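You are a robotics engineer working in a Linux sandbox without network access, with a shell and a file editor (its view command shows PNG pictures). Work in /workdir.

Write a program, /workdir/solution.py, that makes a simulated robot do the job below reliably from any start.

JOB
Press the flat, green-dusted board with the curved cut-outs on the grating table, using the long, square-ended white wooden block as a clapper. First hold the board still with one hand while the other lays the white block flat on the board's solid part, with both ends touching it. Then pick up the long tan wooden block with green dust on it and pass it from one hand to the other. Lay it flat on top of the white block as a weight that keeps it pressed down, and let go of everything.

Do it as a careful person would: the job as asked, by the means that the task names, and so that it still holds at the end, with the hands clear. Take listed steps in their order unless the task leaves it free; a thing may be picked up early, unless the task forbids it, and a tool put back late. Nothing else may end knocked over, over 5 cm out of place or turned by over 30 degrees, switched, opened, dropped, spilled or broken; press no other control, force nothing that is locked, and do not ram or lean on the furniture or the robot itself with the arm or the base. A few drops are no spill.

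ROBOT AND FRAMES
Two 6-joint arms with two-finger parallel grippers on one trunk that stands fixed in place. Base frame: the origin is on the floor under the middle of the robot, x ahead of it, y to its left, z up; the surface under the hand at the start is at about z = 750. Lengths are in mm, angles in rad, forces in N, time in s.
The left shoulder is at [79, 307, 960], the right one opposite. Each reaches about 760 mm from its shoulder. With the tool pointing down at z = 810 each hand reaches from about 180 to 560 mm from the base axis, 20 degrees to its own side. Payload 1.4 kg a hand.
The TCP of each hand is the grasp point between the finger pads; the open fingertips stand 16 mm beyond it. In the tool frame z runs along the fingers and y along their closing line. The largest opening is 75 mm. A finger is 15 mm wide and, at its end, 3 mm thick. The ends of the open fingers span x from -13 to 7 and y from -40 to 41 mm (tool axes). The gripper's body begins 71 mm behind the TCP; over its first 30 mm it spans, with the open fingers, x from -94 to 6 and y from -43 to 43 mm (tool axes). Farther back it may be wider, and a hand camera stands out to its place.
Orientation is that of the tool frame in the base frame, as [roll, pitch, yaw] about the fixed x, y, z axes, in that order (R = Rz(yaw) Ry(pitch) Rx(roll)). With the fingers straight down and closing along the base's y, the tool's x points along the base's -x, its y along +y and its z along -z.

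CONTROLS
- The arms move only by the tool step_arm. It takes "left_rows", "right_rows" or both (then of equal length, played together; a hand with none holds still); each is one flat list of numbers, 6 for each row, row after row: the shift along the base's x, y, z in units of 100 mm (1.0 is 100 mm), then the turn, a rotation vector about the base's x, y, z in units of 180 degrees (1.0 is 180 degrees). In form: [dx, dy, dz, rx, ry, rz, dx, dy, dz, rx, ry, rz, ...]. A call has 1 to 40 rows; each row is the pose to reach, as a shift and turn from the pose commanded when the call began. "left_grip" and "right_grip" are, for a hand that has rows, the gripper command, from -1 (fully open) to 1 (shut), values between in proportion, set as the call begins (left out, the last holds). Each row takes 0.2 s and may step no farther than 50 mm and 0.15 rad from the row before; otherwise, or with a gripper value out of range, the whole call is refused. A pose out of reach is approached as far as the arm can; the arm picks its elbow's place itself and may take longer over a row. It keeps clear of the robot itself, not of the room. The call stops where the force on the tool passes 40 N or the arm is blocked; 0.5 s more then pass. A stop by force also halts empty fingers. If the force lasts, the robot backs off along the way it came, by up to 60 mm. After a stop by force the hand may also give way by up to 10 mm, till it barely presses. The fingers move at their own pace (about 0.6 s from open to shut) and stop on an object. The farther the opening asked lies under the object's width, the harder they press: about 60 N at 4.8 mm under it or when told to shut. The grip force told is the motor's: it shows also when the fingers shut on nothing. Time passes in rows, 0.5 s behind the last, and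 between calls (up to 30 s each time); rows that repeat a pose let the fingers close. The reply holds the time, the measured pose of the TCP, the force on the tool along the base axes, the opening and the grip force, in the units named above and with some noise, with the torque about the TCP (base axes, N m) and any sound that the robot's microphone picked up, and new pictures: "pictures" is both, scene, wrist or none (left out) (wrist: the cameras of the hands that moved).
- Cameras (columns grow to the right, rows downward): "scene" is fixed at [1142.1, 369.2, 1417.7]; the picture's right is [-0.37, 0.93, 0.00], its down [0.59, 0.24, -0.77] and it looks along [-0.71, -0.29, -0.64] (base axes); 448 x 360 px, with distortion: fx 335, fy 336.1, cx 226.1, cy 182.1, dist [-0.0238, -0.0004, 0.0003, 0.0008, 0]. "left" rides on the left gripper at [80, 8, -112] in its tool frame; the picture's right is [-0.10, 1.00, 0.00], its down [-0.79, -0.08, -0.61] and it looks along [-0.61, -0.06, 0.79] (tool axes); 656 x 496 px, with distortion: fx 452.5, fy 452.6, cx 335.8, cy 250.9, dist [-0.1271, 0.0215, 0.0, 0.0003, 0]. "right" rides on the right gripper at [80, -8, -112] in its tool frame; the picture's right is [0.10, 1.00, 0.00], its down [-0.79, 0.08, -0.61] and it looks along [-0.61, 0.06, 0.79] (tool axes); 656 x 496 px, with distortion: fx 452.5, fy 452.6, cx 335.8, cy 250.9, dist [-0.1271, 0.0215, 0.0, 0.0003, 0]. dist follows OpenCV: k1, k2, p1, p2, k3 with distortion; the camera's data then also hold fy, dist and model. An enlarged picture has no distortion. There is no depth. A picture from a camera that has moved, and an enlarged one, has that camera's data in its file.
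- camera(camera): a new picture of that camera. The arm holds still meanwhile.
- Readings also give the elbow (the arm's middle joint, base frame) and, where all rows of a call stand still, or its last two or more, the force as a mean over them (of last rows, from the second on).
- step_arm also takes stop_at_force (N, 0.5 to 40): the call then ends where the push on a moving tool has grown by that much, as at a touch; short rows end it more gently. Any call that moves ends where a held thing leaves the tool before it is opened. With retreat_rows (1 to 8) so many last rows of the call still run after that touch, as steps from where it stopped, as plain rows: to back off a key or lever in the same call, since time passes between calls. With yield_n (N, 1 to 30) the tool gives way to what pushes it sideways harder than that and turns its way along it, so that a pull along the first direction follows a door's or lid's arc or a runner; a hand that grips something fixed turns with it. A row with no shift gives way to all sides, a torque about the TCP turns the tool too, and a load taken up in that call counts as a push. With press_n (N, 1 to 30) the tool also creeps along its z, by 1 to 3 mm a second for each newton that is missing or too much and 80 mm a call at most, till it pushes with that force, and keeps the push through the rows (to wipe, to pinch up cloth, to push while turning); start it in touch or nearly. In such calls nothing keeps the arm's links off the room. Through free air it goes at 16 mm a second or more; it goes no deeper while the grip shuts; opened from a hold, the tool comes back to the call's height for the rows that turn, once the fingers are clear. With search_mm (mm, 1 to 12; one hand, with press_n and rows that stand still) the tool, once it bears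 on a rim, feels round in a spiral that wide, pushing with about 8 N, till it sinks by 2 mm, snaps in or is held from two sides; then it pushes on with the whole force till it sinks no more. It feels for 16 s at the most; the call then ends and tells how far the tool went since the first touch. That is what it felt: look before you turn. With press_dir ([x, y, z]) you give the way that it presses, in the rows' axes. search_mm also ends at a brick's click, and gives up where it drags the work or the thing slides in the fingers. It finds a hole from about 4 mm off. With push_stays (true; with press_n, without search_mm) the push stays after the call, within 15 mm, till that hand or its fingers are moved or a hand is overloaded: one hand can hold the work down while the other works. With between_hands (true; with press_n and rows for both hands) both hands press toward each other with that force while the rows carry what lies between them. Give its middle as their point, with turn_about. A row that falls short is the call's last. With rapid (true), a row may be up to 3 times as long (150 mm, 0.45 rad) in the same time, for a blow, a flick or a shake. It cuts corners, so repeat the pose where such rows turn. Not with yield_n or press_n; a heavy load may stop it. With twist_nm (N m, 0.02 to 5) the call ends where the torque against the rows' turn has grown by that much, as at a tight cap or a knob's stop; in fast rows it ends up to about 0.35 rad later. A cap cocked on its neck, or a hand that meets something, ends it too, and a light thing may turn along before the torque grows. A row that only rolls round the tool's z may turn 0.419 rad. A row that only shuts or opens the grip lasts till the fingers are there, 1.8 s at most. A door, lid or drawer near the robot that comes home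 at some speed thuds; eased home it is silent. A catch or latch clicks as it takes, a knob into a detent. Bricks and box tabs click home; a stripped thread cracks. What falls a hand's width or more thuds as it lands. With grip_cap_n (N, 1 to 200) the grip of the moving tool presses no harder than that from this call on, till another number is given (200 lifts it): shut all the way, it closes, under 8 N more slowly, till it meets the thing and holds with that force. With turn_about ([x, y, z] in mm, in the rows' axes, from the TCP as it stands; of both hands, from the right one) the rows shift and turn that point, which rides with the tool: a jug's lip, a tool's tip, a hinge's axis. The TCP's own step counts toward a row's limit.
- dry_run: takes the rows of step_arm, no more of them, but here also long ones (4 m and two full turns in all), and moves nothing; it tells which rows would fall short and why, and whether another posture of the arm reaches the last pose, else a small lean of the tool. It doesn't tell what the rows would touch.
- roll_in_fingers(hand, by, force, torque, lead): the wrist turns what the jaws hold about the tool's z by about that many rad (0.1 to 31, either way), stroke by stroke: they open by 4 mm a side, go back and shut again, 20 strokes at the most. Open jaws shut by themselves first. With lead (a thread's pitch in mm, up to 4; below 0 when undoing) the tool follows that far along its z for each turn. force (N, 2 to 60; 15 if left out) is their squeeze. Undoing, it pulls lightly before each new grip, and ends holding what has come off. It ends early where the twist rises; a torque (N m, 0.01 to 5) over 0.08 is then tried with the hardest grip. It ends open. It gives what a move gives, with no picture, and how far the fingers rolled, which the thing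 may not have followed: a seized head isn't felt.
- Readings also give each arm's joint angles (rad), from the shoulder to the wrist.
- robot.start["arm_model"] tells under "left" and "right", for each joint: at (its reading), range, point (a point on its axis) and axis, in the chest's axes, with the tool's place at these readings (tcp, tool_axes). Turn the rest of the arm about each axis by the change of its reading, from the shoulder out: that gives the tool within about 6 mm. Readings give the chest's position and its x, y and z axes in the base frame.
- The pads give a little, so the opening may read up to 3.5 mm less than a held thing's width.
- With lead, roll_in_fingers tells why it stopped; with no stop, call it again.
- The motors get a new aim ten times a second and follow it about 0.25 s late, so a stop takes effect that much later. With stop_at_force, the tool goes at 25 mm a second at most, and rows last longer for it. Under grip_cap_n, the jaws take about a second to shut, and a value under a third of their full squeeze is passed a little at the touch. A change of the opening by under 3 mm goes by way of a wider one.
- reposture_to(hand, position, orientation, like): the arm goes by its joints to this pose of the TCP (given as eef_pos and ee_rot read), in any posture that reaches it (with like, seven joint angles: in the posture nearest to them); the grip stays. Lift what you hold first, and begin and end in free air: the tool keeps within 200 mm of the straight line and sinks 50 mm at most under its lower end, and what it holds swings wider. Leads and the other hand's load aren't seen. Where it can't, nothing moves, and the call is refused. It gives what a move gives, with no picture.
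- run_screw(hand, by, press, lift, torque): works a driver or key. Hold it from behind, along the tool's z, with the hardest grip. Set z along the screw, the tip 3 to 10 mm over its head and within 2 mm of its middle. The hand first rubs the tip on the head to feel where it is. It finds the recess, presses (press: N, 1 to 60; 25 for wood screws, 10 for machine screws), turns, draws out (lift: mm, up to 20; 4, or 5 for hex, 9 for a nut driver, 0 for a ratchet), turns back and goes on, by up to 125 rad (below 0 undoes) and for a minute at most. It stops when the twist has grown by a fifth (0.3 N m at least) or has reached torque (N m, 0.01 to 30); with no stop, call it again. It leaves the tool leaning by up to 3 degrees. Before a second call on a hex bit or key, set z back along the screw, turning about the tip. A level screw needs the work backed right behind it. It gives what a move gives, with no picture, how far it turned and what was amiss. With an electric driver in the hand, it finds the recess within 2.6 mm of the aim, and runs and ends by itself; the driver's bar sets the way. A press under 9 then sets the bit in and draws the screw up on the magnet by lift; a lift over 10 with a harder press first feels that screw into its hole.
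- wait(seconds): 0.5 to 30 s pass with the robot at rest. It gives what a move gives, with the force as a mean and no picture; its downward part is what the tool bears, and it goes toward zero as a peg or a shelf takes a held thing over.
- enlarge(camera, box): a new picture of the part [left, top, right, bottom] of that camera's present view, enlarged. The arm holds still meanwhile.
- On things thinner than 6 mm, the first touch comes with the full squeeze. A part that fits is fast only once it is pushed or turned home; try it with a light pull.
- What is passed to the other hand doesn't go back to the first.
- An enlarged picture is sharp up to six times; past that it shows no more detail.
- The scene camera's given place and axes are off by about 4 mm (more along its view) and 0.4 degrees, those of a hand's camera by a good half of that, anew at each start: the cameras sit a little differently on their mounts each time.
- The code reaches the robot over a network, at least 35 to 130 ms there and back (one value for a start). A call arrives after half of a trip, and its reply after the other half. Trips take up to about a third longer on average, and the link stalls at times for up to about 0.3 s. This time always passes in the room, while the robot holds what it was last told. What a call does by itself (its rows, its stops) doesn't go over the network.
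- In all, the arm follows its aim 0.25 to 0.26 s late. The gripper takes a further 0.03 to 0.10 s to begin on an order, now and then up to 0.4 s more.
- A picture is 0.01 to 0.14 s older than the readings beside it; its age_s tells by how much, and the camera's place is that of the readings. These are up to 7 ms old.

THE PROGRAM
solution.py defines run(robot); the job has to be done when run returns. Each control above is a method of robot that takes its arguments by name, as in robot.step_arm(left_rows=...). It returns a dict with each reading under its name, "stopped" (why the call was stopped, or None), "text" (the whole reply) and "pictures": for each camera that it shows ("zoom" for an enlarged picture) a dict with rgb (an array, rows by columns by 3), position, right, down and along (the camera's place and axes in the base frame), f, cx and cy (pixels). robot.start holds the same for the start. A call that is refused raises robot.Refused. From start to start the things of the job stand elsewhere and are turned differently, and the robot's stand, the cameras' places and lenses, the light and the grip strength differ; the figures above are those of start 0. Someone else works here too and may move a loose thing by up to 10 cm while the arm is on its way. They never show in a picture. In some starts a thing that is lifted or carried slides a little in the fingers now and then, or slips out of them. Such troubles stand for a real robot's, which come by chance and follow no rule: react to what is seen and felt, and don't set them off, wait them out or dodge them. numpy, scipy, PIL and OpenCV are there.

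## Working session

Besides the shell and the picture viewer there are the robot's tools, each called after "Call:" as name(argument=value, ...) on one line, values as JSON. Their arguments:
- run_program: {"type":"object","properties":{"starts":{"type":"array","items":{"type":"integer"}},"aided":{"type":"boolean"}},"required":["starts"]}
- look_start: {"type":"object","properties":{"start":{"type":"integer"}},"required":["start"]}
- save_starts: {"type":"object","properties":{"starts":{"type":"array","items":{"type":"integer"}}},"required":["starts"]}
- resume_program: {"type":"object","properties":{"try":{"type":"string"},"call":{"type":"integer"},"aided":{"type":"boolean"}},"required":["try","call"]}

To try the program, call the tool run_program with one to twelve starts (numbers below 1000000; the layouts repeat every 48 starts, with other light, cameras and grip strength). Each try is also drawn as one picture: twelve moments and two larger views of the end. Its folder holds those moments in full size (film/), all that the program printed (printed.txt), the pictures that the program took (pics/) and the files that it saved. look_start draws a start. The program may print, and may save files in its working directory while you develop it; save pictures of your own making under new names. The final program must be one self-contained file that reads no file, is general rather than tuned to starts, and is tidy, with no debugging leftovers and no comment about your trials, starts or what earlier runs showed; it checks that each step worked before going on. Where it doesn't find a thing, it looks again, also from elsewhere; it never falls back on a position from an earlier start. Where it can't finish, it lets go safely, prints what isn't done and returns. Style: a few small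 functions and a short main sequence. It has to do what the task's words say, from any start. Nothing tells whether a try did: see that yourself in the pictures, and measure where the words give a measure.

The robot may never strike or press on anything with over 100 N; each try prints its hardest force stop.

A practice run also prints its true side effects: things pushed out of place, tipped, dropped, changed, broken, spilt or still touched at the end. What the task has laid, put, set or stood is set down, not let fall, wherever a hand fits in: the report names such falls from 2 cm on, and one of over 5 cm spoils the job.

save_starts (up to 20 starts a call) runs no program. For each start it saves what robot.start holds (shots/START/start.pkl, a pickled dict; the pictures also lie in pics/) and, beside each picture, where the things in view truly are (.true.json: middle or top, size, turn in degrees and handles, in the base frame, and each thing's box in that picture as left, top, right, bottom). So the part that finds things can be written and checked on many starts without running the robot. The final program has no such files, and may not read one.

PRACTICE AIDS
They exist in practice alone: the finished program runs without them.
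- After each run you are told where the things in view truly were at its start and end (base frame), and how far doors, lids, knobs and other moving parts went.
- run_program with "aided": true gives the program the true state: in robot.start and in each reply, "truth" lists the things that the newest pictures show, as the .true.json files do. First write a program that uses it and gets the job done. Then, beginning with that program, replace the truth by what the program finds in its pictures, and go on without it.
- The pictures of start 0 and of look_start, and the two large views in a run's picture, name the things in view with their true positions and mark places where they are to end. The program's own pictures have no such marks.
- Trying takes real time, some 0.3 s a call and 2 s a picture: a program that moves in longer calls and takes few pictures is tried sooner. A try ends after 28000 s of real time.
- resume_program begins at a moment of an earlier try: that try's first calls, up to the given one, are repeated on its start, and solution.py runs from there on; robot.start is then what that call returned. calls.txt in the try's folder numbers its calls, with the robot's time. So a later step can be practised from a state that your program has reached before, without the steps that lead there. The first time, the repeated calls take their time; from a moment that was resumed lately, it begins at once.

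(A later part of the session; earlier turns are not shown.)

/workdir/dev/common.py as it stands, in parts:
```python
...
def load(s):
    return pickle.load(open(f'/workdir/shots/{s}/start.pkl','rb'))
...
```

View /workdir/dev/a.png

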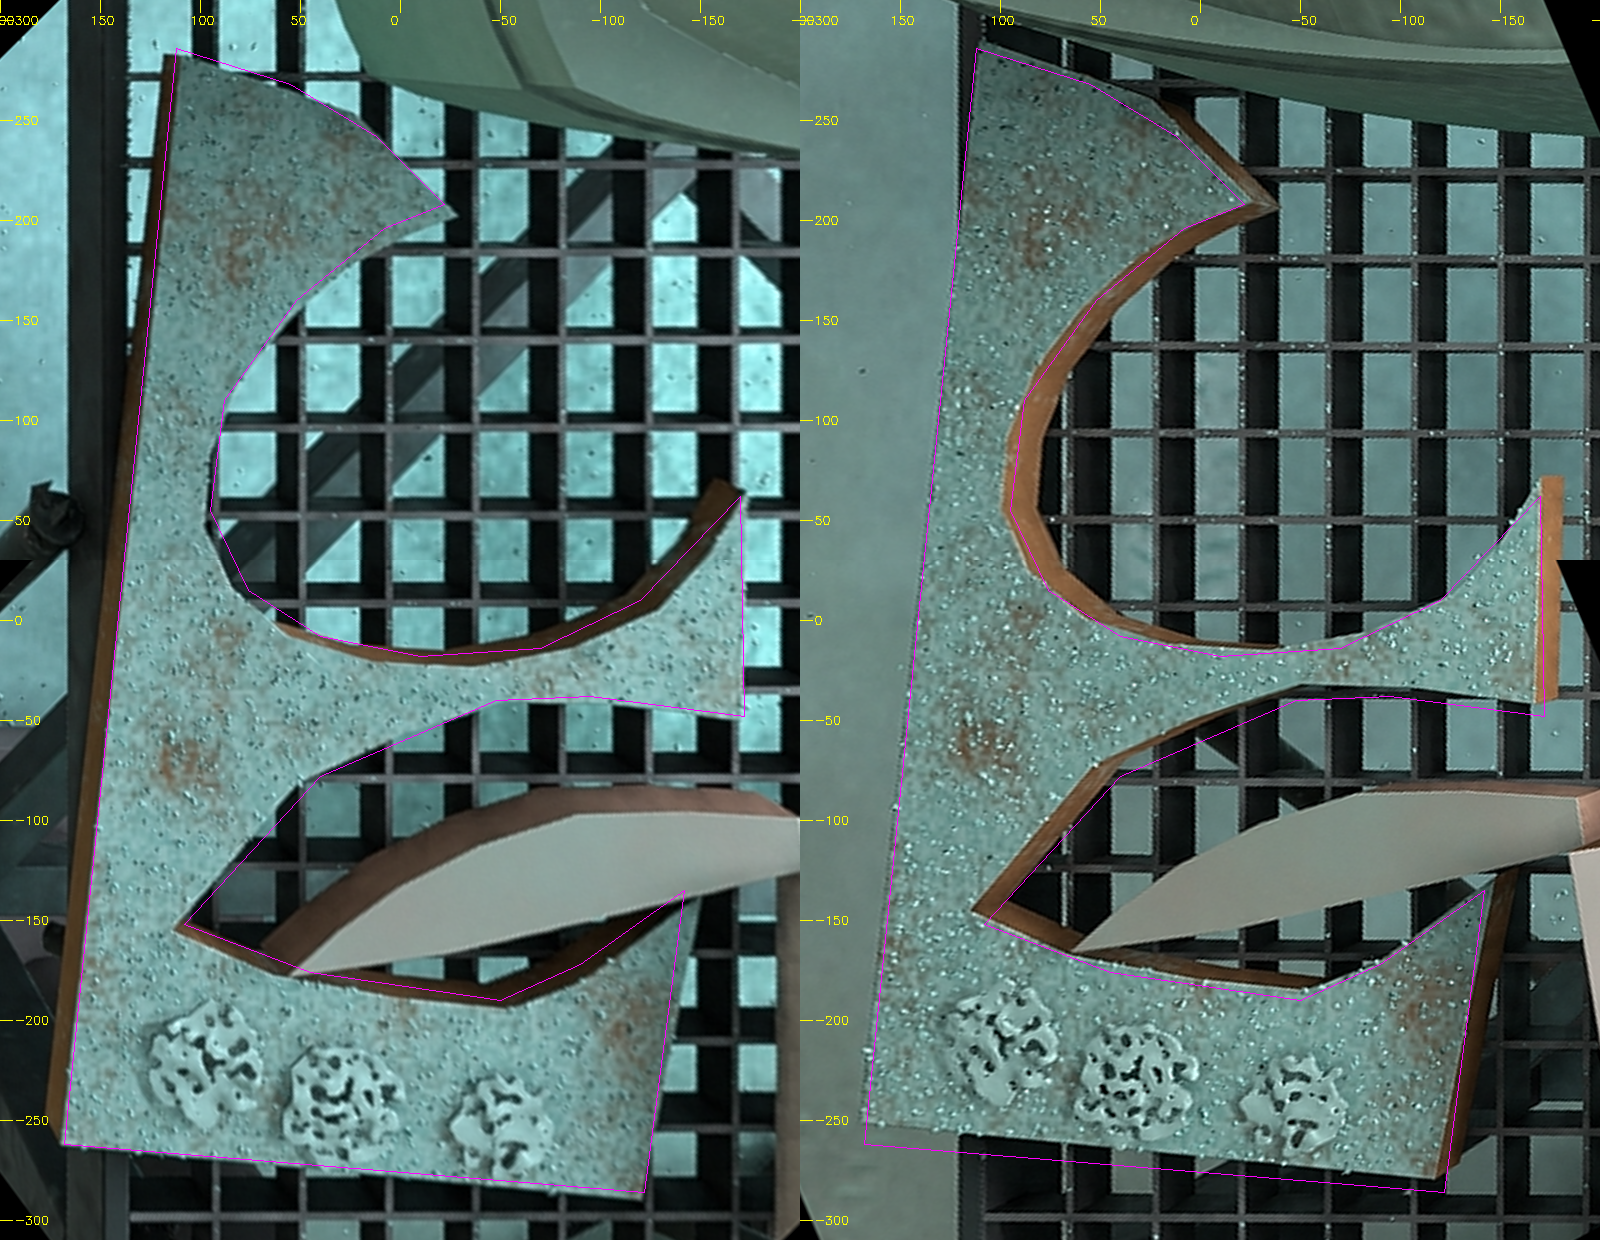

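```bash
cd /workdir; cat > dev/aided1.py <<'E'
import numpy as np, pickle, cv2
from scipy.spatial.transform import Rotation as Rot
LOG=[]; TR={}
def tool(heading,lean=0):
    return Rot.from_euler('z',heading,degrees=True)*Rot.from_euler('y',180-lean,degrees=True)
def along(h): return np.array([np.cos(np.radians(h)),np.sin(np.radians(h)),0])
def axes(c): return np.array([c['right'],c['down'],c['along']])
def rays(c,uv):
    K=np.array([[c['f'],0,c['cx']],[0,c.get('fy',c['f']),c['cy']],[0,0,1]])
    xy=cv2.undistortPoints(np.asarray(uv,np.float64).reshape(-1,1,2),K,c.get('dist',np.zeros(5))).reshape(-1,2)
    return np.c_[xy,np.ones(len(xy))]@axes(c)
def level(c):
    g=cv2.cvtColor(c['rgb'],cv2.COLOR_RGB2GRAY)
    g=(255*np.sqrt(g/255.)).astype(np.uint8)
    seg=cv2.createLineSegmentDetector().detect(g)[0].reshape(-1,4)
    a,b=rays(c,seg[:,:2]),rays(c,seg[:,2:])
    L=np.hypot(*(seg[:,:2]-seg[:,2:]).T)
    keep=L>12
    a,b,L,seg=a[keep],b[keep],L[keep],seg[keep]
    n=np.cross(a,b); n/=np.linalg.norm(n,axis=1)[:,None]
    mid=a+b; mid/=np.linalg.norm(mid,axis=1)[:,None]
    R=Rot.identity()
    for s in [6,5,4,3,3,2,2,1.5,1,1,0.7,0.7,0.5,0.5]:
        m=R.apply(n); md=R.apply(mid)
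        lever=np.sqrt(1-md[:,:2]**2)
        e=m[:,:2]/lever
        k=np.argmin(abs(e),1); i=np.arange(len(k))
        r=e[i,k]; J=np.cross(m,np.eye(3)[k])/lever[i,k][:,None]
        w=np.minimum(L,60)/(1+(r/np.radians(s))**2)**2
        H=(J*w[:,None]).T@J
        R=Rot.from_rotvec(-np.linalg.solve(H+np.eye(3)*1e-3,(J*w[:,None]).T@r))*R
    return R,np.linalg.eigvalsh(H)[0]
STATE={}
def call(robot,name,tag,**k):
    r=getattr(robot,name)(**k); LOG.append((tag,r)); STATE.update({a:b for a,b in r.items() if a!='pictures'})
    for t in r.get('truth') or []: TR[t['name'].split()[0]]=t
    return r
def tr(n):
    t=TR[n]; return '%s %s yaw %s tilt %s z %s'%(n,t['centre'],t['yaw'],t['tilt'],t['foot_top_z'])
class Hand:
    def __init__(s,robot,name): s.r=robot; s.n=name; s.fix=Rot.identity()
    @property
    def p(s): return np.array(STATE[s.n+'_eef_pos'])
    @property
    def R(s): return s.fix*Rot.from_euler('xyz',STATE[s.n+'_ee_rot'])
    def hl(s):
        m=s.R.as_matrix(); h=np.degrees(np.arctan2(-m[0,1],m[1,1])); return h,np.degrees(np.arctan2(m[:,2]@along(h),-m[2,2]))
    def move(s,p,h,l,tag,step=35,grip=None,hold=0,**k):
        p=np.asarray(p,float); h0,l0=s.hl(); d=p-s.p; R0=s.R
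        off=(tool(h0,l0)*R0.inv()).as_rotvec()
        n=max(1,int(np.ceil(max(np.linalg.norm(d)/step,np.hypot(h-h0,l-l0)/7))))
        rows=[]
        for f in list(np.arange(1,n+1)/n)+[1]*hold:
            w=(Rot.from_rotvec(-off*(1-f))*tool(h0+(h-h0)*f,l0+(l-l0)*f)*R0.inv()).as_rotvec()
            rows+=list(d*f/100)+list(s.fix.inv().apply(w)/np.pi)
        if grip is not None: k[s.n+'_grip']=grip
        r=call(s.r,'step_arm',tag,**{s.n+'_rows':[float(v) for v in rows]},**k); s.rep(tag,r,p,h,l); return r
    def still(s,tag,n=1,grip=None,**k):
        if grip is not None: k[s.n+'_grip']=grip
        r=call(s.r,'step_arm',tag,**{s.n+'_rows':[0.]*6*n},**k); s.rep(tag,r,s.p,*s.hl()); return r
    def rep(s,tag,r,p,h,l):
        print('%5.1f'%r['time_s'],tag,s.n,'p',s.p,'err',np.round(s.p-p,1),np.round(np.degrees((s.R*tool(h,l).inv()).as_rotvec()),1),'F',r[s.n+'_wrist_force'],'T',r[s.n+'_torque'],'w',r[s.n+'_grip_width'],r[s.n+'_gripper_force'],r['stopped'] or '',[x for x in r['text'].split('\n') if not x.startswith(('time_s','left_','right_','chest','left joints','right joints'))] or '')
    def look(s,tag):
        r=call(s.r,'camera',tag,camera=s.n); R,q=level(r['pictures'][s.n])
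        print('   look',tag,np.degrees(R.as_rotvec()).round(1),round(q))
        if q>100: s.fix=R
    def reach(s,p,h,l,tag,**k):
        s.move(p,h,l,tag,**k); s.look(tag); s.move(p,h,l,tag+'2')
def pick(H,name,off,lean):
    t=TR[name]; c=np.array(t['centre']); az=np.degrees(np.arctan2(c[1]+300,c[0]-60))
    h=(t['yaw']-az+90)%180-90+az
    g=c-off*along(h); g[2]=750+25
    H.reach(g+[0,0,110],h,lean,'over '+name,grip=-1)
    H.move(g+[0,0,40],h,lean,'near')
    H.move(g,h,lean,'down',step=20); H.move(g,h,lean,'down2'); H.look('at '+name)
    H.still('shut',grip=1); H.look('shut'); print(tr(name))
    H.move(g+[0,0,100],h,lean,'lift',step=20); H.look('lifted'); print(tr(name))
def lay(H,name,g,h,lean):
    H.reach(g+[0,0,60],h,lean,'over target',step=30); print(tr(name))
    H.reach(g+[0,0,18],h,lean,'close',step=20); H.look('close'); print(tr(name))
    H.move(g+[0,0,-20],h,lean,'touch',step=4,stop_at_force=10); H.look('touch'); print(tr(name))
    H.still('open',grip=-1); H.look('opened'); print(tr(name))
    H.move(H.p+[0,0,70]-20*along(h),h,lean,'up',step=20); H.look('up'); print(tr(name))
def run(robot):
    try: main(robot)
    finally: pickle.dump(LOG,open('log.pkl','wb'))
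def main(robot):
    STATE.update(robot.start); LOG.append(('start',robot.start))
    for t in robot.start['truth']: TR[t['name'].split()[0]]=t
    L,R=Hand(robot,'left'),Hand(robot,'right')
    b=np.array(TR['routed']['centre']); b[2]=772
    spot=b+[-60,100,16]; h=-20
    L.reach(spot+[0,0,110],h,20,'over board',grip=1)
    L.move(spot+[0,0,15],h,20,'near board')
    L.move(spot+[0,0,-20],h,20,'touch board',step=4,stop_at_force=8)
    L.still('press',n=5,press_n=10,push_stays=True,press_dir=[0,0,-1])
    pick(R,'white',35,30)
    w=b+[-230,5,25]
    lay(R,'white',w-35*along(85),85,30)
    L.still('x',n=1)
    L.move(L.p+[0,0,120],h,20,'off board'); print(tr('routed'))
    L.move([330,250,930],-95,38,'wait',grip=-1)
    pick(R,'dusty',45,28)
    m=np.array([360,-60,880.])
    R.reach(m-45*along(90),90,28,'offer',step=30); R.look('offer'); print(tr('dusty'))
    L.reach(m+45*along(90)+[0,60,60],-90,38,'meet')
    c=np.array(TR['dusty']['centre']); y=TR['dusty']['yaw']%180; print(tr('dusty'))
    g=c+48*along(y)+[0,0,0]
    L.move(g+[0,25,30],y-180,38,'meet near');L.look('meet near')
    L.move(g,y-180,38,'meet in',step=15);L.move(g,y-180,38,'meet in2');L.look('meet in'); print(tr('dusty'))
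    call(robot,'camera','scene',camera='scene')
    L.still('shut',grip=1); R.still('open',grip=-1); L.look('taken'); print(tr('dusty'))
    R.move(R.p+[0,-60,60],90,28,'back',step=20)
    R.move([330,-250,950],45,10,'back',step=40)
    c=np.array(TR['white']['centre']); y=TR['white']['yaw']%180
    lay(L,'dusty',c+48*along(y)+[0,0,24+22.5],y-180,38)
    L.move([330,300,950],-45,10,'back',step=40)
E
cp dev/aided1.py solution.py
```

```text
(no output)
```

Call:
run_program(starts=[0], aided=true)

```text
start 0: the program ran to its end; ended at 82 s after 76 calls; force stops 0; side effects: foam wedge was pushed out of place; picture: runs/006_start0/film.png
truly, at the start (base frame, mm): routed offcut middle [534.0, 76.0, 761.0], turned 180.0 degrees; white wooden block middle [298.0, -207.0, 774.0], turned 169.0 degrees; dusty wooden block middle [363.0, -382.0, 772.0], turned 37.0 degrees; thin wooden sliver middle [426.0, -49.0, 764.0], turned 180.0 degrees; wood file middle [434.0, -630.0, 765.0], turned -81.0 degrees; white foam scrap middle [513.0, -560.0, 764.0], turned -168.0 degrees
truly, at the end (base frame, mm): routed offcut middle [534.0, 75.0, 761.0], turned 180.0 degrees; white wooden block middle [298.0, -207.0, 774.0], turned 169.0 degrees; dusty wooden block middle [310.0, 80.0, 823.0], turned 83.0 degrees; white foam scrap middle [306.0, 85.0, 787.0], turned -100.0 degrees; thin wooden sliver middle [426.0, -49.0, 764.0], turned 180.0 degrees; wood file middle [434.0, -630.0, 765.0], turned -81.0 degrees
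truly, parts that move: drill direction switch slides from -5 (shut) to 5 (open) mm: 5 at the start, 5 to 5 on the way, 5 at the end
0.4  0.1 -0.5] F [1.2, 1.0, 2.5] T [-0.08, 0.09, -0.08] w 74.8 0.1  
 61.9 meet in2 left p [357.4  -7.9 874.4] err [-0.4  0.1 -0.6] [ 0.2 -0.  -0.3] F [-0.5, 1.5, 2.2] T [-0.06, 0.09, -0.08] w 74.8 0.0  
   look meet in [ 1.8 -2.3 -0.9] 895
dusty [357.0, -57.0, 874.0] yaw 89.0 tilt 5 z [841.0, 906.0]
 63.8 shut left p [357.3  -8.5 873.8] err [0. 0. 0.] [-0.  -0.3  0. ] F [-0.4, 1.4, 1.7] T [-0.19, -0.16, -0.15] w 50.2 58.8  
 64.9 open right p [ 362.7 -104.5  882.5] err [0. 0. 0.] [-0.  -0.9 -0. ] F [-2.9, -2.0, 0.4] T [-0.11, 0.01, -0.03] w 74.7 0.1  
   look taken [ 1.9 -2.2 -1.1] 988
dusty [359.0, -57.0, 868.0] yaw 89.0 tilt 2 z [842.0, 895.0]
 66.7 back right p [ 365.5 -157.9  940.5] err [ 2.8  6.6 -2. ] [ 0.5 -0.   0.4] F [2.9, 1.6, -1.3] T [-0.09, -0.04, -0.01] w 74.7 0.1  
 69.0 back right p [ 329.2 -248.1  952.8] err [-0.8  1.9  2.8] [ 0.1 -0.3  1.1] F [-2.6, -0.5, -3.3] T [0.03, -0.01, 0.04] w 74.7 0.1  
 70.8 over target left p [310.1 141.1 890.6] err [-1.1  1.3 -4.9] [1.4 0.6 0.6] F [3.9, -1.7, -2.5] T [0.22, -0.02, 0.04] w 49.9 57.2  
   look over target [ 1.6 -1.6 -1.5] 691
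 71.8 over target2 left p [310.5 140.4 895.3] err [-0.7  0.6 -0.2] [ 0.1  0.3 -0.2] F [1.8, -2.5, -4.1] T [0.22, -0.07, 0.08] w 49.9 57.0  
dusty [307.0, 89.0, 894.0] yaw 85.0 tilt 3 z [866.0, 922.0]
 73.0 close left p [311.1 139.6 858.4] err [-0.1 -0.2  4.9] [-0.2 -0.5 -0.2] F [0.2, -0.2, -0.1] T [0.19, 0.01, 0.0] w 49.8 57.3  
   look close [ 1.8 -1.8 -1.6] 948
 74.0 close2 left p [311.3 140.7 852.5] err [ 0.1  0.9 -1. ] [-0.3 -0.2  0.1] F [-1.2, 0.4, 0.0] T [0.21, 0.02, 0.0] w 49.8 57.4  
   look close [ 1.8 -1.8 -1.5] 1212
dusty [308.0, 89.0, 852.0] yaw 85.0 tilt 3 z [823.0, 881.0]
 76.9 touch left p [314.3 135.3 824.5] err [ 3.1 -4.5  9. ] [-1.5 -0.7 -0.2] F [0.2, 1.7, 4.8] T [0.18, 0.14, -0.09] w 49.8 57.7  
   look touch [ 1.5 -1.8 -1.2] 1219
dusty [312.0, 85.0, 825.0] yaw 85.0 tilt 4 z [794.0, 857.0]
 78.1 open left p [314.4 134.6 821.6] err [0. 0. 0.] [-0.  -0.6  0. ] F [-0.7, 1.1, 1.2] T [0.1, 0.01, 0.01] w 74.8 0.0  
   look opened [ 1.5 -1.9 -1.2] 925
dusty [310.0, 80.0, 823.0] yaw 82.0 tilt 2 z [798.0, 849.0]
 79.7 up left p [312.6 152.6 885.2] err [-3.5 -1.9 -6.4] [-0.8  1.   0.1] F [-1.8, -0.6, -2.0] T [-0.03, -0.03, 0.05] w 74.8 0.0  
   look up [ 1.5 -1.6 -1.6] 1228
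dusty [310.0, 80.0, 823.0] yaw 83.0 tilt 2 z [798.0, 849.0]
 82.4 back left p [332.1 298.2 953.5] err [ 2.1 -1.8  3.5] [ 0.5 -0.5 -1.3] F [-5.4, -0.4, -3.3] T [-0.05, -0.07, -0.04] w 74.8 0.1
```

```bash
cd /workdir; sed -i "s/t\['name'\].split()\[0\]/t['name'].replace('white foam','foam').split()[0]/g" dev/aided1.py; cp dev/aided1.py solution.py
```

```text
(no output)
```

Call:
run_program(starts=[0], aided=true)

```text
start 0: the program ran to its end; ended at 78 s after 76 calls; force stops 0; side effects: none; picture: runs/007_start0/film.png
truly, at the start (base frame, mm): routed offcut middle [534.0, 76.0, 761.0], turned 180.0 degrees; white wooden block middle [298.0, -207.0, 774.0], turned 169.0 degrees; dusty wooden block middle [363.0, -382.0, 772.0], turned 37.0 degrees; thin wooden sliver middle [426.0, -49.0, 764.0], turned 180.0 degrees; wood file middle [434.0, -630.0, 765.0], turned -81.0 degrees; white foam scrap middle [513.0, -560.0, 764.0], turned -168.0 degrees
truly, at the end (base frame, mm): routed offcut middle [534.0, 76.0, 761.0], turned 180.0 degrees; white wooden block middle [281.0, 168.0, 797.0], turned -82.0 degrees; dusty wooden block middle [356.0, 182.0, 797.0], turned 92.0 degrees; thin wooden sliver middle [426.0, -49.0, 764.0], turned 180.0 degrees; wood file middle [434.0, -630.0, 765.0], turned -81.0 degrees; white foam scrap middle [513.0, -560.0, 764.0], turned -168.0 degrees
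 [355.  -10.3 874.1] err [0. 0. 0.] [-0.  -0.3  0. ] F [-3.8, 3.7, 1.6] T [-0.19, -0.17, -0.1] w 49.9 59.2  
 60.6 open right p [ 362.5 -104.4  883.6] err [0. 0. 0.] [-0. -1. -0.] F [-2.1, -1.8, -0.9] T [-0.1, 0.02, -0.01] w 74.7 0.0  
   look taken [ 1.9 -2.2 -0.9] 922
dusty [356.0, -55.0, 863.0] yaw 90.0 tilt 2 z [836.0, 891.0]
 62.4 back right p [ 364.2 -158.   941.9] err [ 1.7  6.4 -1.7] [ 0.8 -0.1  0.4] F [-6.0, -0.8, -3.4] T [0.03, -0.01, -0.02] w 74.7 0.1  
 64.7 back right p [ 331.6 -248.2  952.6] err [1.6 1.8 2.6] [-0.1 -0.6  0.6] F [-0.2, 1.3, -1.6] T [0.02, -0.05, 0.04] w 74.7 0.0  
 66.9 over target left p [315.3 229.  895.6] err [-6.   1.  -8.9] [1.5 2.  0.3] F [-1.8, -0.6, -4.5] T [0.22, 0.02, 0.07] w 49.8 57.8  
   look over target [ 1.5 -1.5 -1.3] 951
 67.9 over target2 left p [322.2 227.2 906.2] err [ 0.9 -0.8  1.7] [-0.3 -0.5 -0. ] F [1.1, 0.1, -3.2] T [0.2, 0.04, 0.04] w 49.8 57.6  
dusty [324.0, 175.0, 904.0] yaw 92.0 tilt 1 z [880.0, 929.0]
 69.2 close left p [325.1 227.8 868.7] err [ 3.8 -0.2  6.2] [-0.2 -1.2  0.1] F [-0.6, 0.2, -0.9] T [0.18, 0.05, 0.03] w 49.8 57.9  
   look close [ 1.4 -0.9 -2. ] 703
 70.2 close2 left p [321.9 227.5 863.1] err [ 0.6 -0.5  0.6] [-0.4 -0.2 -0.2] F [0.7, 0.7, -0.3] T [0.09, 0.08, -0.03] w 49.8 58.0  
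   look close [ 1.3 -1.  -1.8] 969
dusty [325.0, 176.0, 861.0] yaw 92.0 tilt 1 z [837.0, 886.0]
 72.7 touch left p [321.3 228.3 845.3] err [-0.   0.3 20.8] [-0.2  0.   0.4] F [0.3, -0.3, 0.9] T [0.08, 0.11, 0.02] w 49.8 57.5 stopped in row 9 (left hand): the force on the tool changed by as much as was asked; the commanded pose now lies on the row's line, as far along as the tool got ["stopped in row 9 (left hand): the force on the tool changed by as much as was asked; the commanded pose now lies on the row's line, as far along as the tool got"]
   look touch [ 1.3 -0.9 -1.8] 891
dusty [324.0, 177.0, 843.0] yaw 92.0 tilt 0 z [820.0, 867.0]
 73.9 open left p [323.7 228.5 845.3] err [0. 0. 0.] [ 0.  -0.6  0. ] F [1.0, -0.4, 0.3] T [0.07, 0.01, 0.02] w 74.7 0.0  
   look opened [ 1.3 -0.7 -1.9] 890
dusty [356.0, 182.0, 798.0] yaw 92.0 tilt 89 z [772.0, 823.0]
 75.6 up left p [320.1 248.7 910.1] err [-2.9  0.2 -5.2] [-0.1  1.1 -0.2] F [-0.4, -1.0, -2.7] T [0.01, 0.0, 0.01] w 74.7 0.0  
   look up [ 1.3 -1.4 -1.9] 2098
dusty [356.0, 182.0, 797.0] yaw 92.0 tilt 89 z [772.0, 823.0]
 78.0 back left p [331.8 299.  953.8] err [ 1.8 -1.   3.8] [ 0.5 -1.1 -0.6] F [-0.5, 2.0, -0.8] T [-0.02, -0.01, -0.11] w 74.7 0.1
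```

```bash
cd /workdir; cat runs/007_start0/printed.txt | cut -c1-330
```

```text
  2.4 over board left p [471.2 178.1 899.1] err [-2.8  2.1  1.1] [ 0.1  0.1 -0.2] F [-7.0, 3.5, -1.2] T [-0.01, 0.0, -0.04] w 0.0 45.3  
   look over board [ 2.  -0.2 -1.7] 1139
  3.4 over board2 left p [474.4 174.  898.7] err [ 0.4 -2.   0.7] [ 0.  -0.2 -0.2] F [-8.1, 2.5, -2.0] T [0.08, -0.06, -0.04] w 0.0 45.0  
  4.7 near board left p [479.  174.5 807.1] err [ 5.  -1.5  4.1] [-0.2 -0.8  0.1] F [-1.0, -0.5, 3.2] T [0.06, 0.09, 0.01] w 0.0 45.4  
  7.2 touch board left p [475.6 175.9 790.1] err [ 1.6 -0.1 22.1] [ 0.  -0.1  0.2] F [-1.1, 0.4, 0.4] T [0.01, -0.03, 0.02] w 0.0 44.7 stopped in row 9 (left hand): the force on the tool changed by as much as was asked; the commanded pose now lies on the row's line, as far along as the tool got ["stopped in row 9 (left hand): th
  8.8 press left p [475.9 176.2 789.2] err [0. 0. 0.] [ 0.1 -0.   0. ] F [-2.6, 1.8, 8.8] T [0.09, 0.16, 0.06] w 0.0 45.0  
 10.5 over white right p [ 264.8 -199.9  886.6] err [1.2 0.4 1.6] [0.2 0.2 0.4] F [3.6, 0.4, 2.2] T [-0.03, 0.09, 0.12] w 75.1 0.1  
   look over white [ 1.3 -3.4 -2.4] 973
 11.5 over white2 right p [ 261.3 -201.5  882.2] err [-2.3 -1.2 -2.8] [-0.3 -0.4 -0.7] F [-4.1, -2.2, -2.6] T [-0.03, -0.05, -0.06] w 75.1 0.1  
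 12.6 near right p [ 266.6 -197.8  819.3] err [3.  2.5 4.3] [ 0.3 -0.3  0.1] F [3.3, 0.7, 0.3] T [0.02, 0.07, 0.0] w 75.1 0.1  
 13.4 down right p [ 266.1 -199.4  808. ] err [ 2.5  0.9 33. ] [ 0.2 -0.1  0.1] F [-0.8, 0.6, 2.2] T [-0.06, 0.04, -0.06] w 75.1 0.1  ["right hand out of reach, approached as far as the arm can: row 1 (row 1: the arm would meet the robot's body; short by 4.0 mm and 0.0 rad)"]
 14.2 down2 right p [ 266.  -199.5  807.4] err [ 2.4  0.8 32.4] [ 0.1 -0.1  0.1] F [0.0, 0.5, 2.2] T [-0.03, 0.02, -0.05] w 75.1 0.0  ["right hand out of reach, approached as far as the arm can: row 1 (row 1: the arm would meet the robot's body; short by 33.0 mm and 0.0 rad)"]
   look at white [ 1.5 -3.2 -2. ] 626
 16.0 shut right p [ 265.  -199.9  807.1] err [0. 0. 0.] [-0.1  0.  -0. ] F [0.2, 0.7, 2.7] T [-0.07, 0.14, 0.0] w 49.1 59.9  
   look shut [ 1.4 -3.4 -2.3] 640
white [299.0, -203.0, 774.0] yaw 168.0 tilt 0 z [750.0, 798.0]
 17.8 lift right p [ 252.  -206.5  863.7] err [-11.6  -6.2 -11.3] [-1.1  2.6  0.3] F [1.0, -0.7, -6.1] T [0.0, 0.03, 0.03] w 49.1 60.1  
   look lifted [ 1.  -3.4 -2.5] 865
white [284.0, -211.0, 828.0] yaw 168.0 tilt 3 z [799.0, 858.0]
 21.5 over target right p [308.2  41.4 857.4] err [ 7.3 -4.7  0.4] [-0.2  2.7 -1.2] F [-2.8, -5.1, -1.8] T [-0.1, 0.0, 0.03] w 49.1 60.3  
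   look over target [ 0.  -1.5 -2.8] 526
 22.5 over target2 right p [298.1  46.5 847.4] err [-2.8  0.4 -9.6] [-0.9  1.7  0.3] F [3.3, 3.4, -3.8] T [-0.12, 0.13, 0.02] w 49.1 59.1  
white [296.0, 81.0, 810.0] yaw -95.0 tilt 2 z [783.0, 837.0]
 23.6 close right p [305.9  53.3 834.2] err [ 5.   7.2 19.2] [ 2.4 -2.2  0.3] F [0.5, 1.5, 2.4] T [-0.08, 0.07, 0.03] w 49.1 59.8  
   look close [-1.3  0.2 -1.1] 327
 24.6 close2 right p [310.3  61.3 831.6] err [ 9.4 15.2 16.6] [ 4.  -2.1  0.8] F [1.6, -0.4, 4.5] T [-0.1, 0.11, 0.02] w 49.1 60.1  
   look close [-2.3  1.   0.5] 137
white [313.0, 99.0, 798.0] yaw -97.0 tilt 2 z [772.0, 824.0]
 27.4 touch right p [317.7  79.4 831.1] err [16.8 33.3 54.1] [ 8.6 -3.5  1.6] F [0.1, -1.4, 0.5] T [-0.03, 0.1, 0.04] w 49.1 60.1 stopped in row 10 (right hand): the force on the tool changed by as much as was asked; the commanded pose now lies on the row's line, as far along as the tool got ["stopped in row 10 (right hand): the
   look touch [-0.5 -0.1 -1.3] 478
white [320.0, 118.0, 798.0] yaw -97.0 tilt 3 z [772.0, 824.0]
 28.6 open right p [317.6  78.5 830.7] err [0. 0. 0.] [-0.4 -3.8 -0. ] F [0.0, 0.2, 0.1] T [0.1, -0.03, 0.0] w 75.2 0.1  
   look opened [-0.6 -0.2 -1.5] 458
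white [322.0, 119.0, 802.0] yaw -99.0 tilt 6 z [773.0, 831.0]
 30.2 up right p [311.8  54.7 890.6] err [ -4.1  -3.9 -10.1] [-1.5  0.7  0.3] F [-1.7, 0.0, -2.5] T [0.05, -0.02, -0.02] w 75.2 0.1  
   look up [-0.8 -0.6 -1.8] 207
white [313.0, 123.0, 801.0] yaw -102.0 tilt 2 z [772.0, 830.0]
 31.2 x left p [476.  176.  788.7] err [0. 0. 0.] [-0.1  0.1 -0. ] F [-3.6, 0.6, 12.9] T [0.12, 0.07, 0.03] w 0.0 44.8  
 32.7 off board left p [471.9 176.8 876.3] err [ -4.1   0.8 -32.4] [0.4 1.5 0.2] F [2.3, -2.0, -2.8] T [-0.03, -0.06, -0.02] w 0.0 45.2  
routed [534.0, 76.0, 761.0] yaw 180.0 tilt 0 z [750.0, 772.0]
 35.7 wait left p [331.3 249.7 936.4] err [ 1.3 -0.3  6.4] [-0.5 -0.1  0.1] F [-2.1, -2.2, -0.5] T [0.08, -0.01, 0.04] w 75.0 0.0  
 39.2 over dusty right p [ 327.6 -408.9  891.9] err [0.5 0.2 6.9] [-0.5 -0.9 -0.4] F [-3.7, 2.5, -1.2] T [-0.07, -0.03, -0.05] w 75.2 0.0  
   look over dusty [-0.9 -0.7 -2.4] 926
 40.2 over dusty2 right p [ 327.8 -409.1  885.4] err [ 0.7 -0.   0.4] [-0.1 -0.   0. ] F [-1.8, 2.6, -0.7] T [-0.02, 0.02, -0.05] w 75.2 0.0  
 41.4 near right p [ 331.  -411.2  819. ] err [ 3.9 -2.1  4. ] [-0.2 -0.3  0.1] F [-0.2, 0.8, 2.3] T [0.0, 0.06, 0.0] w 75.2 0.1  
 42.7 down right p [ 327.  -408.3  774.5] err [-0.1  0.8 -0.5] [ 0.2 -0.   0.1] F [-0.5, -0.3, 2.6] T [-0.06, 0.05, -0.01] w 75.2 0.0  
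 43.5 down2 right p [ 326.4 -408.7  774. ] err [-0.7  0.4 -1. ] [0.2 0.1 0. ] F [-0.3, 0.4, 1.0] T [-0.04, 0.05, -0.05] w 75.2 0.0  
   look at dusty [-0.9 -0.4 -2.2] 786
 45.2 shut right p [ 326.7 -408.9  773.5] err [0. 0. 0.] [0.3 0.2 0. ] F [-0.6, 1.7, 1.2] T [-0.1, -0.02, -0.02] w 49.7 60.0  
   look shut [-0.9 -0.4 -2.2] 949
dusty [363.0, -382.0, 772.0] yaw 37.0 tilt 0 z [750.0, 795.0]
 47.3 lift right p [ 318.3 -404.3  863.7] err [ -8.8   4.8 -11.3] [0.9 2.7 0.1] F [3.0, -2.6, -5.0] T [0.0, 0.08, 0.09] w 49.7 59.9  
   look lifted [-0.9 -0.3 -2.2] 1173
dusty [353.0, -379.0, 861.0] yaw 37.0 tilt 3 z [835.0, 887.0]
 50.3 offer right p [ 361.5 -115.5  882.8] err [  1.5 -10.5   2.8] [ 0.1 -0.7 -0.3] F [0.0, 0.9, -3.3] T [-0.14, -0.05, -0.06] w 49.7 59.8  
   look offer [-1.   0.4 -2.1] 570
 51.4 offer2 right p [ 357.5 -106.7  879.9] err [-2.5 -1.7 -0.1] [-0.1  0.4  0.1] F [-2.7, -3.0, -1.4] T [-0.09, 0.06, 0.04] w 49.7 60.5  
   look offer [-0.7 -0.1 -2.4] 855
dusty [356.0, -58.0, 875.0] yaw 90.0 tilt 5 z [843.0, 907.0]
 53.4 meet left p [358.2  46.2 940.9] err [-1.8  1.2  0.9] [-0.2  0.3 -0.7] F [3.1, -0.5, 1.7] T [0.0, 0.06, -0.06] w 75.0 0.1  
   look meet [ 1.8 -1.8 -1.2] 1844
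 54.4 meet2 left p [362.7  44.2 940.6] err [ 2.7 -0.8  0.6] [-0.1 -0.6  0.2] F [-3.3, 1.7, -1.0] T [-0.03, -0.08, -0.02] w 75.0 0.1  
dusty [356.0, -58.0, 875.0] yaw 90.0 tilt 5 z [843.0, 907.0]
 55.4 meet near left p [357.8  14.5 908.7] err [ 1.8 -0.5  3.7] [-0.2  0.1 -0.1] F [-2.2, 2.4, 1.0] T [0.01, 0.02, -0.05] w 75.0 0.0  
   look meet near [ 1.8 -2.2 -1. ] 1827
 56.8 meet in left p [356.2 -10.2 876.4] err [ 0.2 -0.2  1.4] [-0.5 -0.1  0. ] F [-0.1, 2.9, 1.3] T [-0.13, 0.08, -0.13] w 75.0 0.0  
 57.7 meet in2 left p [356.2  -9.9 874.6] err [ 0.2  0.1 -0.4] [-0.1 -0.1  0.1] F [-2.7, 4.2, 1.1] T [-0.3, 0.05, -0.12] w 75.0 0.1  
   look meet in [ 1.8 -2.3 -0.7] 985
dusty [357.0, -59.0, 874.0] yaw 89.0 tilt 5 z [841.0, 907.0]
 59.5 shut left p [355.  -10.3 874.1] err [0. 0. 0.] [-0.  -0.3  0. ] F [-3.8, 3.7, 1.6] T [-0.19, -0.17, -0.1] w 49.9 59.2  
 60.6 open right p [ 362.5 -104.4  883.6] err [0. 0. 0.] [-0. -1. -0.] F [-2.1, -1.8, -0.9] T [-0.1, 0.02, -0.01] w 74.7 0.0  
   look taken [ 1.9 -2.2 -0.9] 922
dusty [356.0, -55.0, 863.0] yaw 90.0 tilt 2 z [836.0, 891.0]
 62.4 back right p [ 364.2 -158.   941.9] err [ 1.7  6.4 -1.7] [ 0.8 -0.1  0.4] F [-6.0, -0.8, -3.4] T [0.03, -0.01, -0.02] w 74.7 0.1  
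 64.7 back right p [ 331.6 -248.2  952.6] err [1.6 1.8 2.6] [-0.1 -0.6  0.6] F [-0.2, 1.3, -1.6] T [0.02, -0.05, 0.04] w 74.7 0.0  
 66.9 over target left p [315.3 229.  895.6] err [-6.   1.  -8.9] [1.5 2.  0.3] F [-1.8, -0.6, -4.5] T [0.22, 0.02, 0.07] w 49.8 57.8  
   look over target [ 1.5 -1.5 -1.3] 951
 67.9 over target2 left p [322.2 227.2 906.2] err [ 0.9 -0.8  1.7] [-0.3 -0.5 -0. ] F [1.1, 0.1, -3.2] T [0.2, 0.04, 0.04] w 49.8 57.6  
dusty [324.0, 175.0, 904.0] yaw 92.0 tilt 1 z [880.0, 929.0]
 69.2 close left p [325.1 227.8 868.7] err [ 3.8 -0.2  6.2] [-0.2 -1.2  0.1] F [-0.6, 0.2, -0.9] T [0.18, 0.05, 0.03] w 49.8 57.9  
   look close [ 1.4 -0.9 -2. ] 703
 70.2 close2 left p [321.9 227.5 863.1] err [ 0.6 -0.5  0.6] [-0.4 -0.2 -0.2] F [0.7, 0.7, -0.3] T [0.09, 0.08, -0.03] w 49.8 58.0  
   look close [ 1.3 -1.  -1.8] 969
dusty [325.0, 176.0, 861.0] yaw 92.0 tilt 1 z [837.0, 886.0]
 72.7 touch left p [321.3 228.3 845.3] err [-0.   0.3 20.8] [-0.2  0.   0.4] F [0.3, -0.3, 0.9] T [0.08, 0.11, 0.02] w 49.8 57.5 stopped in row 9 (left hand): the force on the tool changed by as much as was asked; the commanded pose now lies on the row's line, as far along as the tool got ["stopped in row 9 (left hand): the forc
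   look touch [ 1.3 -0.9 -1.8] 891
dusty [324.0, 177.0, 843.0] yaw 92.0 tilt 0 z [820.0, 867.0]
 73.9 open left p [323.7 228.5 845.3] err [0. 0. 0.] [ 0.  -0.6  0. ] F [1.0, -0.4, 0.3] T [0.07, 0.01, 0.02] w 74.7 0.0  
   look opened [ 1.3 -0.7 -1.9] 890
dusty [356.0, 182.0, 798.0] yaw 92.0 tilt 89 z [772.0, 823.0]
 75.6 up left p [320.1 248.7 910.1] err [-2.9  0.2 -5.2] [-0.1  1.1 -0.2] F [-0.4, -1.0, -2.7] T [0.01, 0.0, 0.01] w 74.7 0.0  
   look up [ 1.3 -1.4 -1.9] 2098
dusty [356.0, 182.0, 797.0] yaw 92.0 tilt 89 z [772.0, 823.0]
 78.0 back left p [331.8 299.  953.8] err [ 1.8 -1.   3.8] [ 0.5 -1.1 -0.6] F [-0.5, 2.0, -0.8] T [-0.02, -0.01, -0.11] w 74.7 0.1  
```

View /workdir/runs/007_start0/film.png

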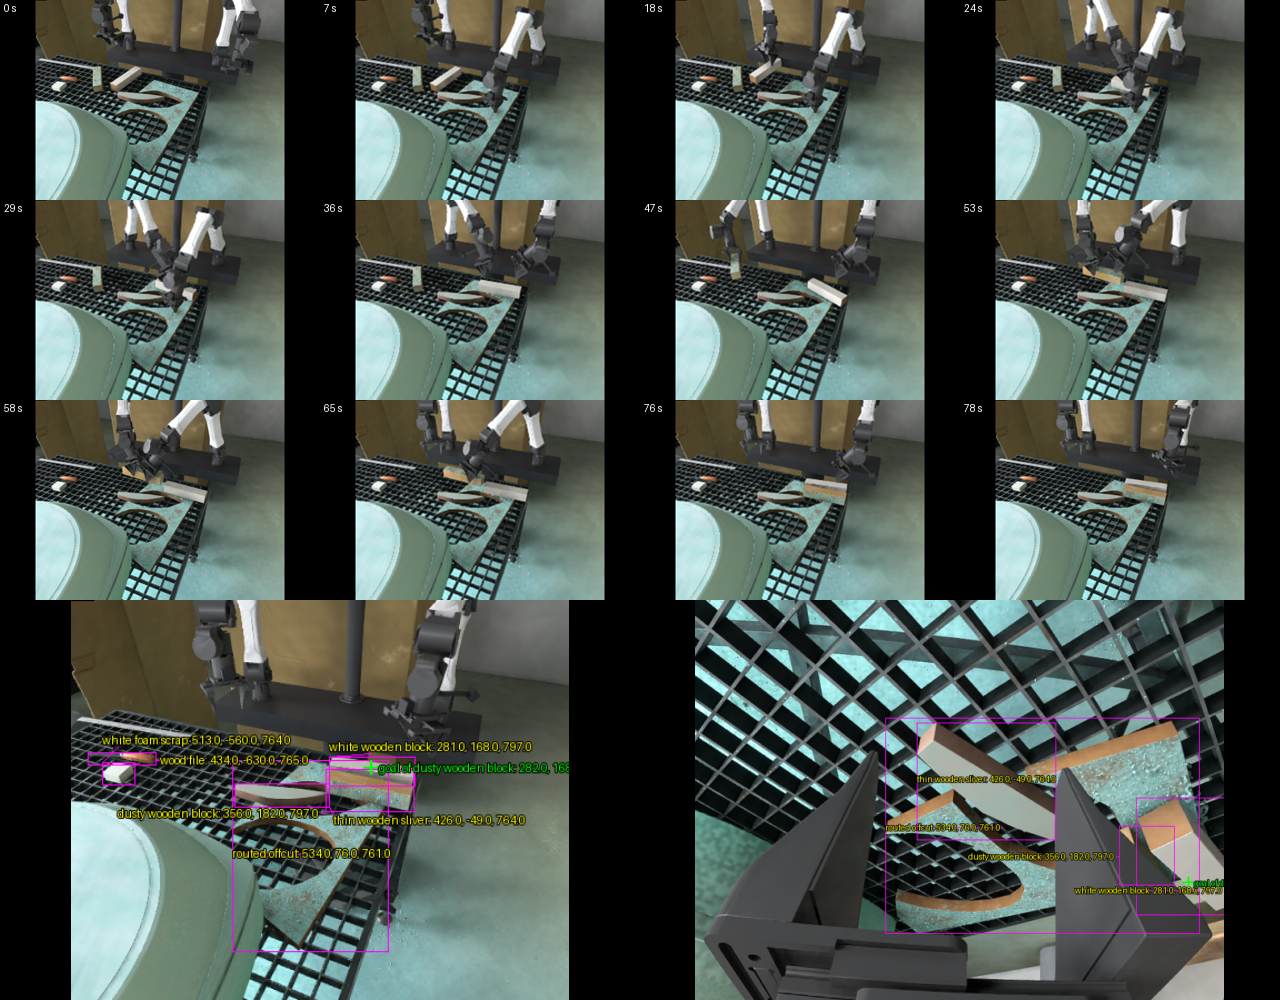

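```bash
cd /workdir/dev; cat > sheet.py <<'E'
import pickle,cv2,numpy as np,sys
def sheet(ims,cols=4,w=440,out='/workdir/dev/a.png'):
    h=int(w*496/656); T=[]
    for t,im in ims:
        a=cv2.resize(im,(w,h),interpolation=cv2.INTER_AREA); cv2.putText(a,t,(4,h-8),0,0.5,(255,255,0),1); T.append(a)
    while len(T)%cols: T.append(T[0]*0)
    cv2.imwrite(out,np.vstack([np.hstack(T[i:i+cols]) for i in range(0,len(T),cols)])[:,:,::-1])
if __name__=='__main__':
    L=pickle.load(open(f'/workdir/runs/{sys.argv[1]}/log.pkl','rb'))
    ims=[(f'{i} {t} {c}',p['rgb']) for i,(t,r) in enumerate(L) if i for c,p in r.get('pictures',{}).items()]
    sel=eval(sys.argv[2]) if len(sys.argv)>2 else range(len(ims))
    print(len(ims)); sheet([ims[i] for i in sel])
E
python3 sheet.py 007_start0 "[0,1,4,5,6,9,10,11,14,15,17,18,20,22,23,27]"; python3 -c "
import pickle
L=pickle.load(open('/workdir/runs/007_start0/log.pkl','rb'))
last=None
for t,r in L:
    for x in r.get('truth') or []:
        if x['name']=='white wooden block' and x!=last: print(r['time_s'] if 'time_s' in r else '',t,x['centre'],x['yaw'],x['tilt'],x['foot_top_z']); last=x
"
```

```text
28
0.0 start [298.0, -207.0, 774.0] 169.0 0 [750.0, 798.0]
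16.0 shut [299.0, -203.0, 774.0] 168.0 0 [750.0, 798.0]
17.8 lift [284.0, -211.0, 828.0] 168.0 3 [799.0, 858.0]
21.5 over target [307.0, 76.0, 820.0] -97.0 5 [791.0, 850.0]
 over target [307.0, 76.0, 820.0] -97.0 5 [790.0, 849.0]
22.5 over target2 [296.0, 81.0, 810.0] -95.0 2 [783.0, 837.0]
23.6 close [307.0, 91.0, 800.0] -95.0 2 [772.0, 827.0]
24.6 close2 [313.0, 99.0, 798.0] -97.0 2 [772.0, 824.0]
27.4 touch [320.0, 118.0, 798.0] -97.0 3 [772.0, 824.0]
28.6 open [324.0, 117.0, 798.0] -98.0 1 [773.0, 823.0]
 opened [322.0, 119.0, 802.0] -99.0 6 [773.0, 831.0]
30.2 up [313.0, 123.0, 797.0] -102.0 1 [772.0, 823.0]
 up [313.0, 123.0, 801.0] -102.0 2 [772.0, 830.0]
31.2 x [316.0, 128.0, 799.0] -99.0 1 [774.0, 825.0]
32.7 off board [314.0, 133.0, 799.0] -105.0 1 [774.0, 824.0]
35.7 wait [316.0, 143.0, 798.0] -87.0 0 [773.0, 822.0]
39.2 over dusty [317.0, 152.0, 799.0] -94.0 3 [772.0, 825.0]
 over dusty [319.0, 153.0, 798.0] -95.0 2 [772.0, 824.0]
40.2 over dusty2 [323.0, 157.0, 798.0] -92.0 2 [772.0, 824.0]
41.4 near [327.0, 161.0, 798.0] -81.0 0 [774.0, 822.0]
42.7 down [321.0, 171.0, 798.0] -84.0 1 [773.0, 823.0]
43.5 down2 [325.0, 166.0, 800.0] -87.0 1 [773.0, 827.0]
 at dusty [326.0, 168.0, 798.0] -87.0 2 [772.0, 823.0]
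45.2 shut [325.0, 175.0, 798.0] -104.0 1 [773.0, 823.0]
 shut [326.0, 176.0, 798.0] -105.0 1 [772.0, 823.0]
47.3 lift [324.0, 185.0, 798.0] -111.0 3 [772.0, 824.0]
 lifted [325.0, 184.0, 799.0] -114.0 0 [774.0, 824.0]
50.3 offer [328.0, 181.0, 797.0] -114.0 2 [772.0, 822.0]
 offer [327.0, 181.0, 798.0] -114.0 1 [772.0, 823.0]
51.4 offer2 [323.0, 182.0, 799.0] -102.0 3 [773.0, 825.0]
 offer [327.0, 181.0, 799.0] -105.0 1 [774.0, 823.0]
53.4 meet [323.0, 178.0, 798.0] -91.0 2 [773.0, 824.0]
 meet [323.0, 178.0, 801.0] -89.0 1 [775.0, 827.0]
54.4 meet2 [326.0, 178.0, 797.0] -81.0 1 [773.0, 822.0]
55.4 meet near [323.0, 177.0, 799.0] -83.0 1 [774.0, 825.0]
 meet near [325.0, 176.0, 799.0] -84.0 2 [771.0, 826.0]
56.8 meet in [326.0, 176.0, 798.0] -86.0 2 [772.0, 824.0]
57.7 meet in2 [325.0, 177.0, 797.0] -90.0 0 [773.0, 821.0]
 meet in [325.0, 178.0, 797.0] -91.0 1 [771.0, 823.0]
 scene [327.0, 178.0, 797.0] -95.0 0 [773.0, 821.0]
59.5 shut [319.0, 181.0, 798.0] -97.0 1 [773.0, 824.0]
60.6 open [322.0, 180.0, 797.0] -90.0 1 [772.0, 823.0]
 taken [320.0, 180.0, 797.0] -89.0 1 [772.0, 823.0]
62.4 back [324.0, 184.0, 798.0] -85.0 1 [773.0, 823.0]
64.7 back [323.0, 180.0, 798.0] -88.0 2 [773.0, 822.0]
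66.9 over target [321.0, 178.0, 798.0] -78.0 0 [773.0, 822.0]
 over target [319.0, 178.0, 797.0] -76.0 1 [772.0, 823.0]
67.9 over target2 [310.0, 176.0, 797.0] -79.0 2 [772.0, 823.0]
69.2 close [308.0, 174.0, 797.0] -81.0 2 [772.0, 823.0]
 close [307.0, 174.0, 797.0] -81.0 2 [772.0, 823.0]
70.2 close2 [305.0, 172.0, 797.0] -84.0 2 [772.0, 823.0]
72.7 touch [300.0, 170.0, 797.0] -88.0 0 [772.0, 822.0]
73.9 open [281.0, 168.0, 797.0] -82.0 3 [770.0, 824.0]
 opened [281.0, 168.0, 797.0] -82.0 3 [770.0, 823.0]
```

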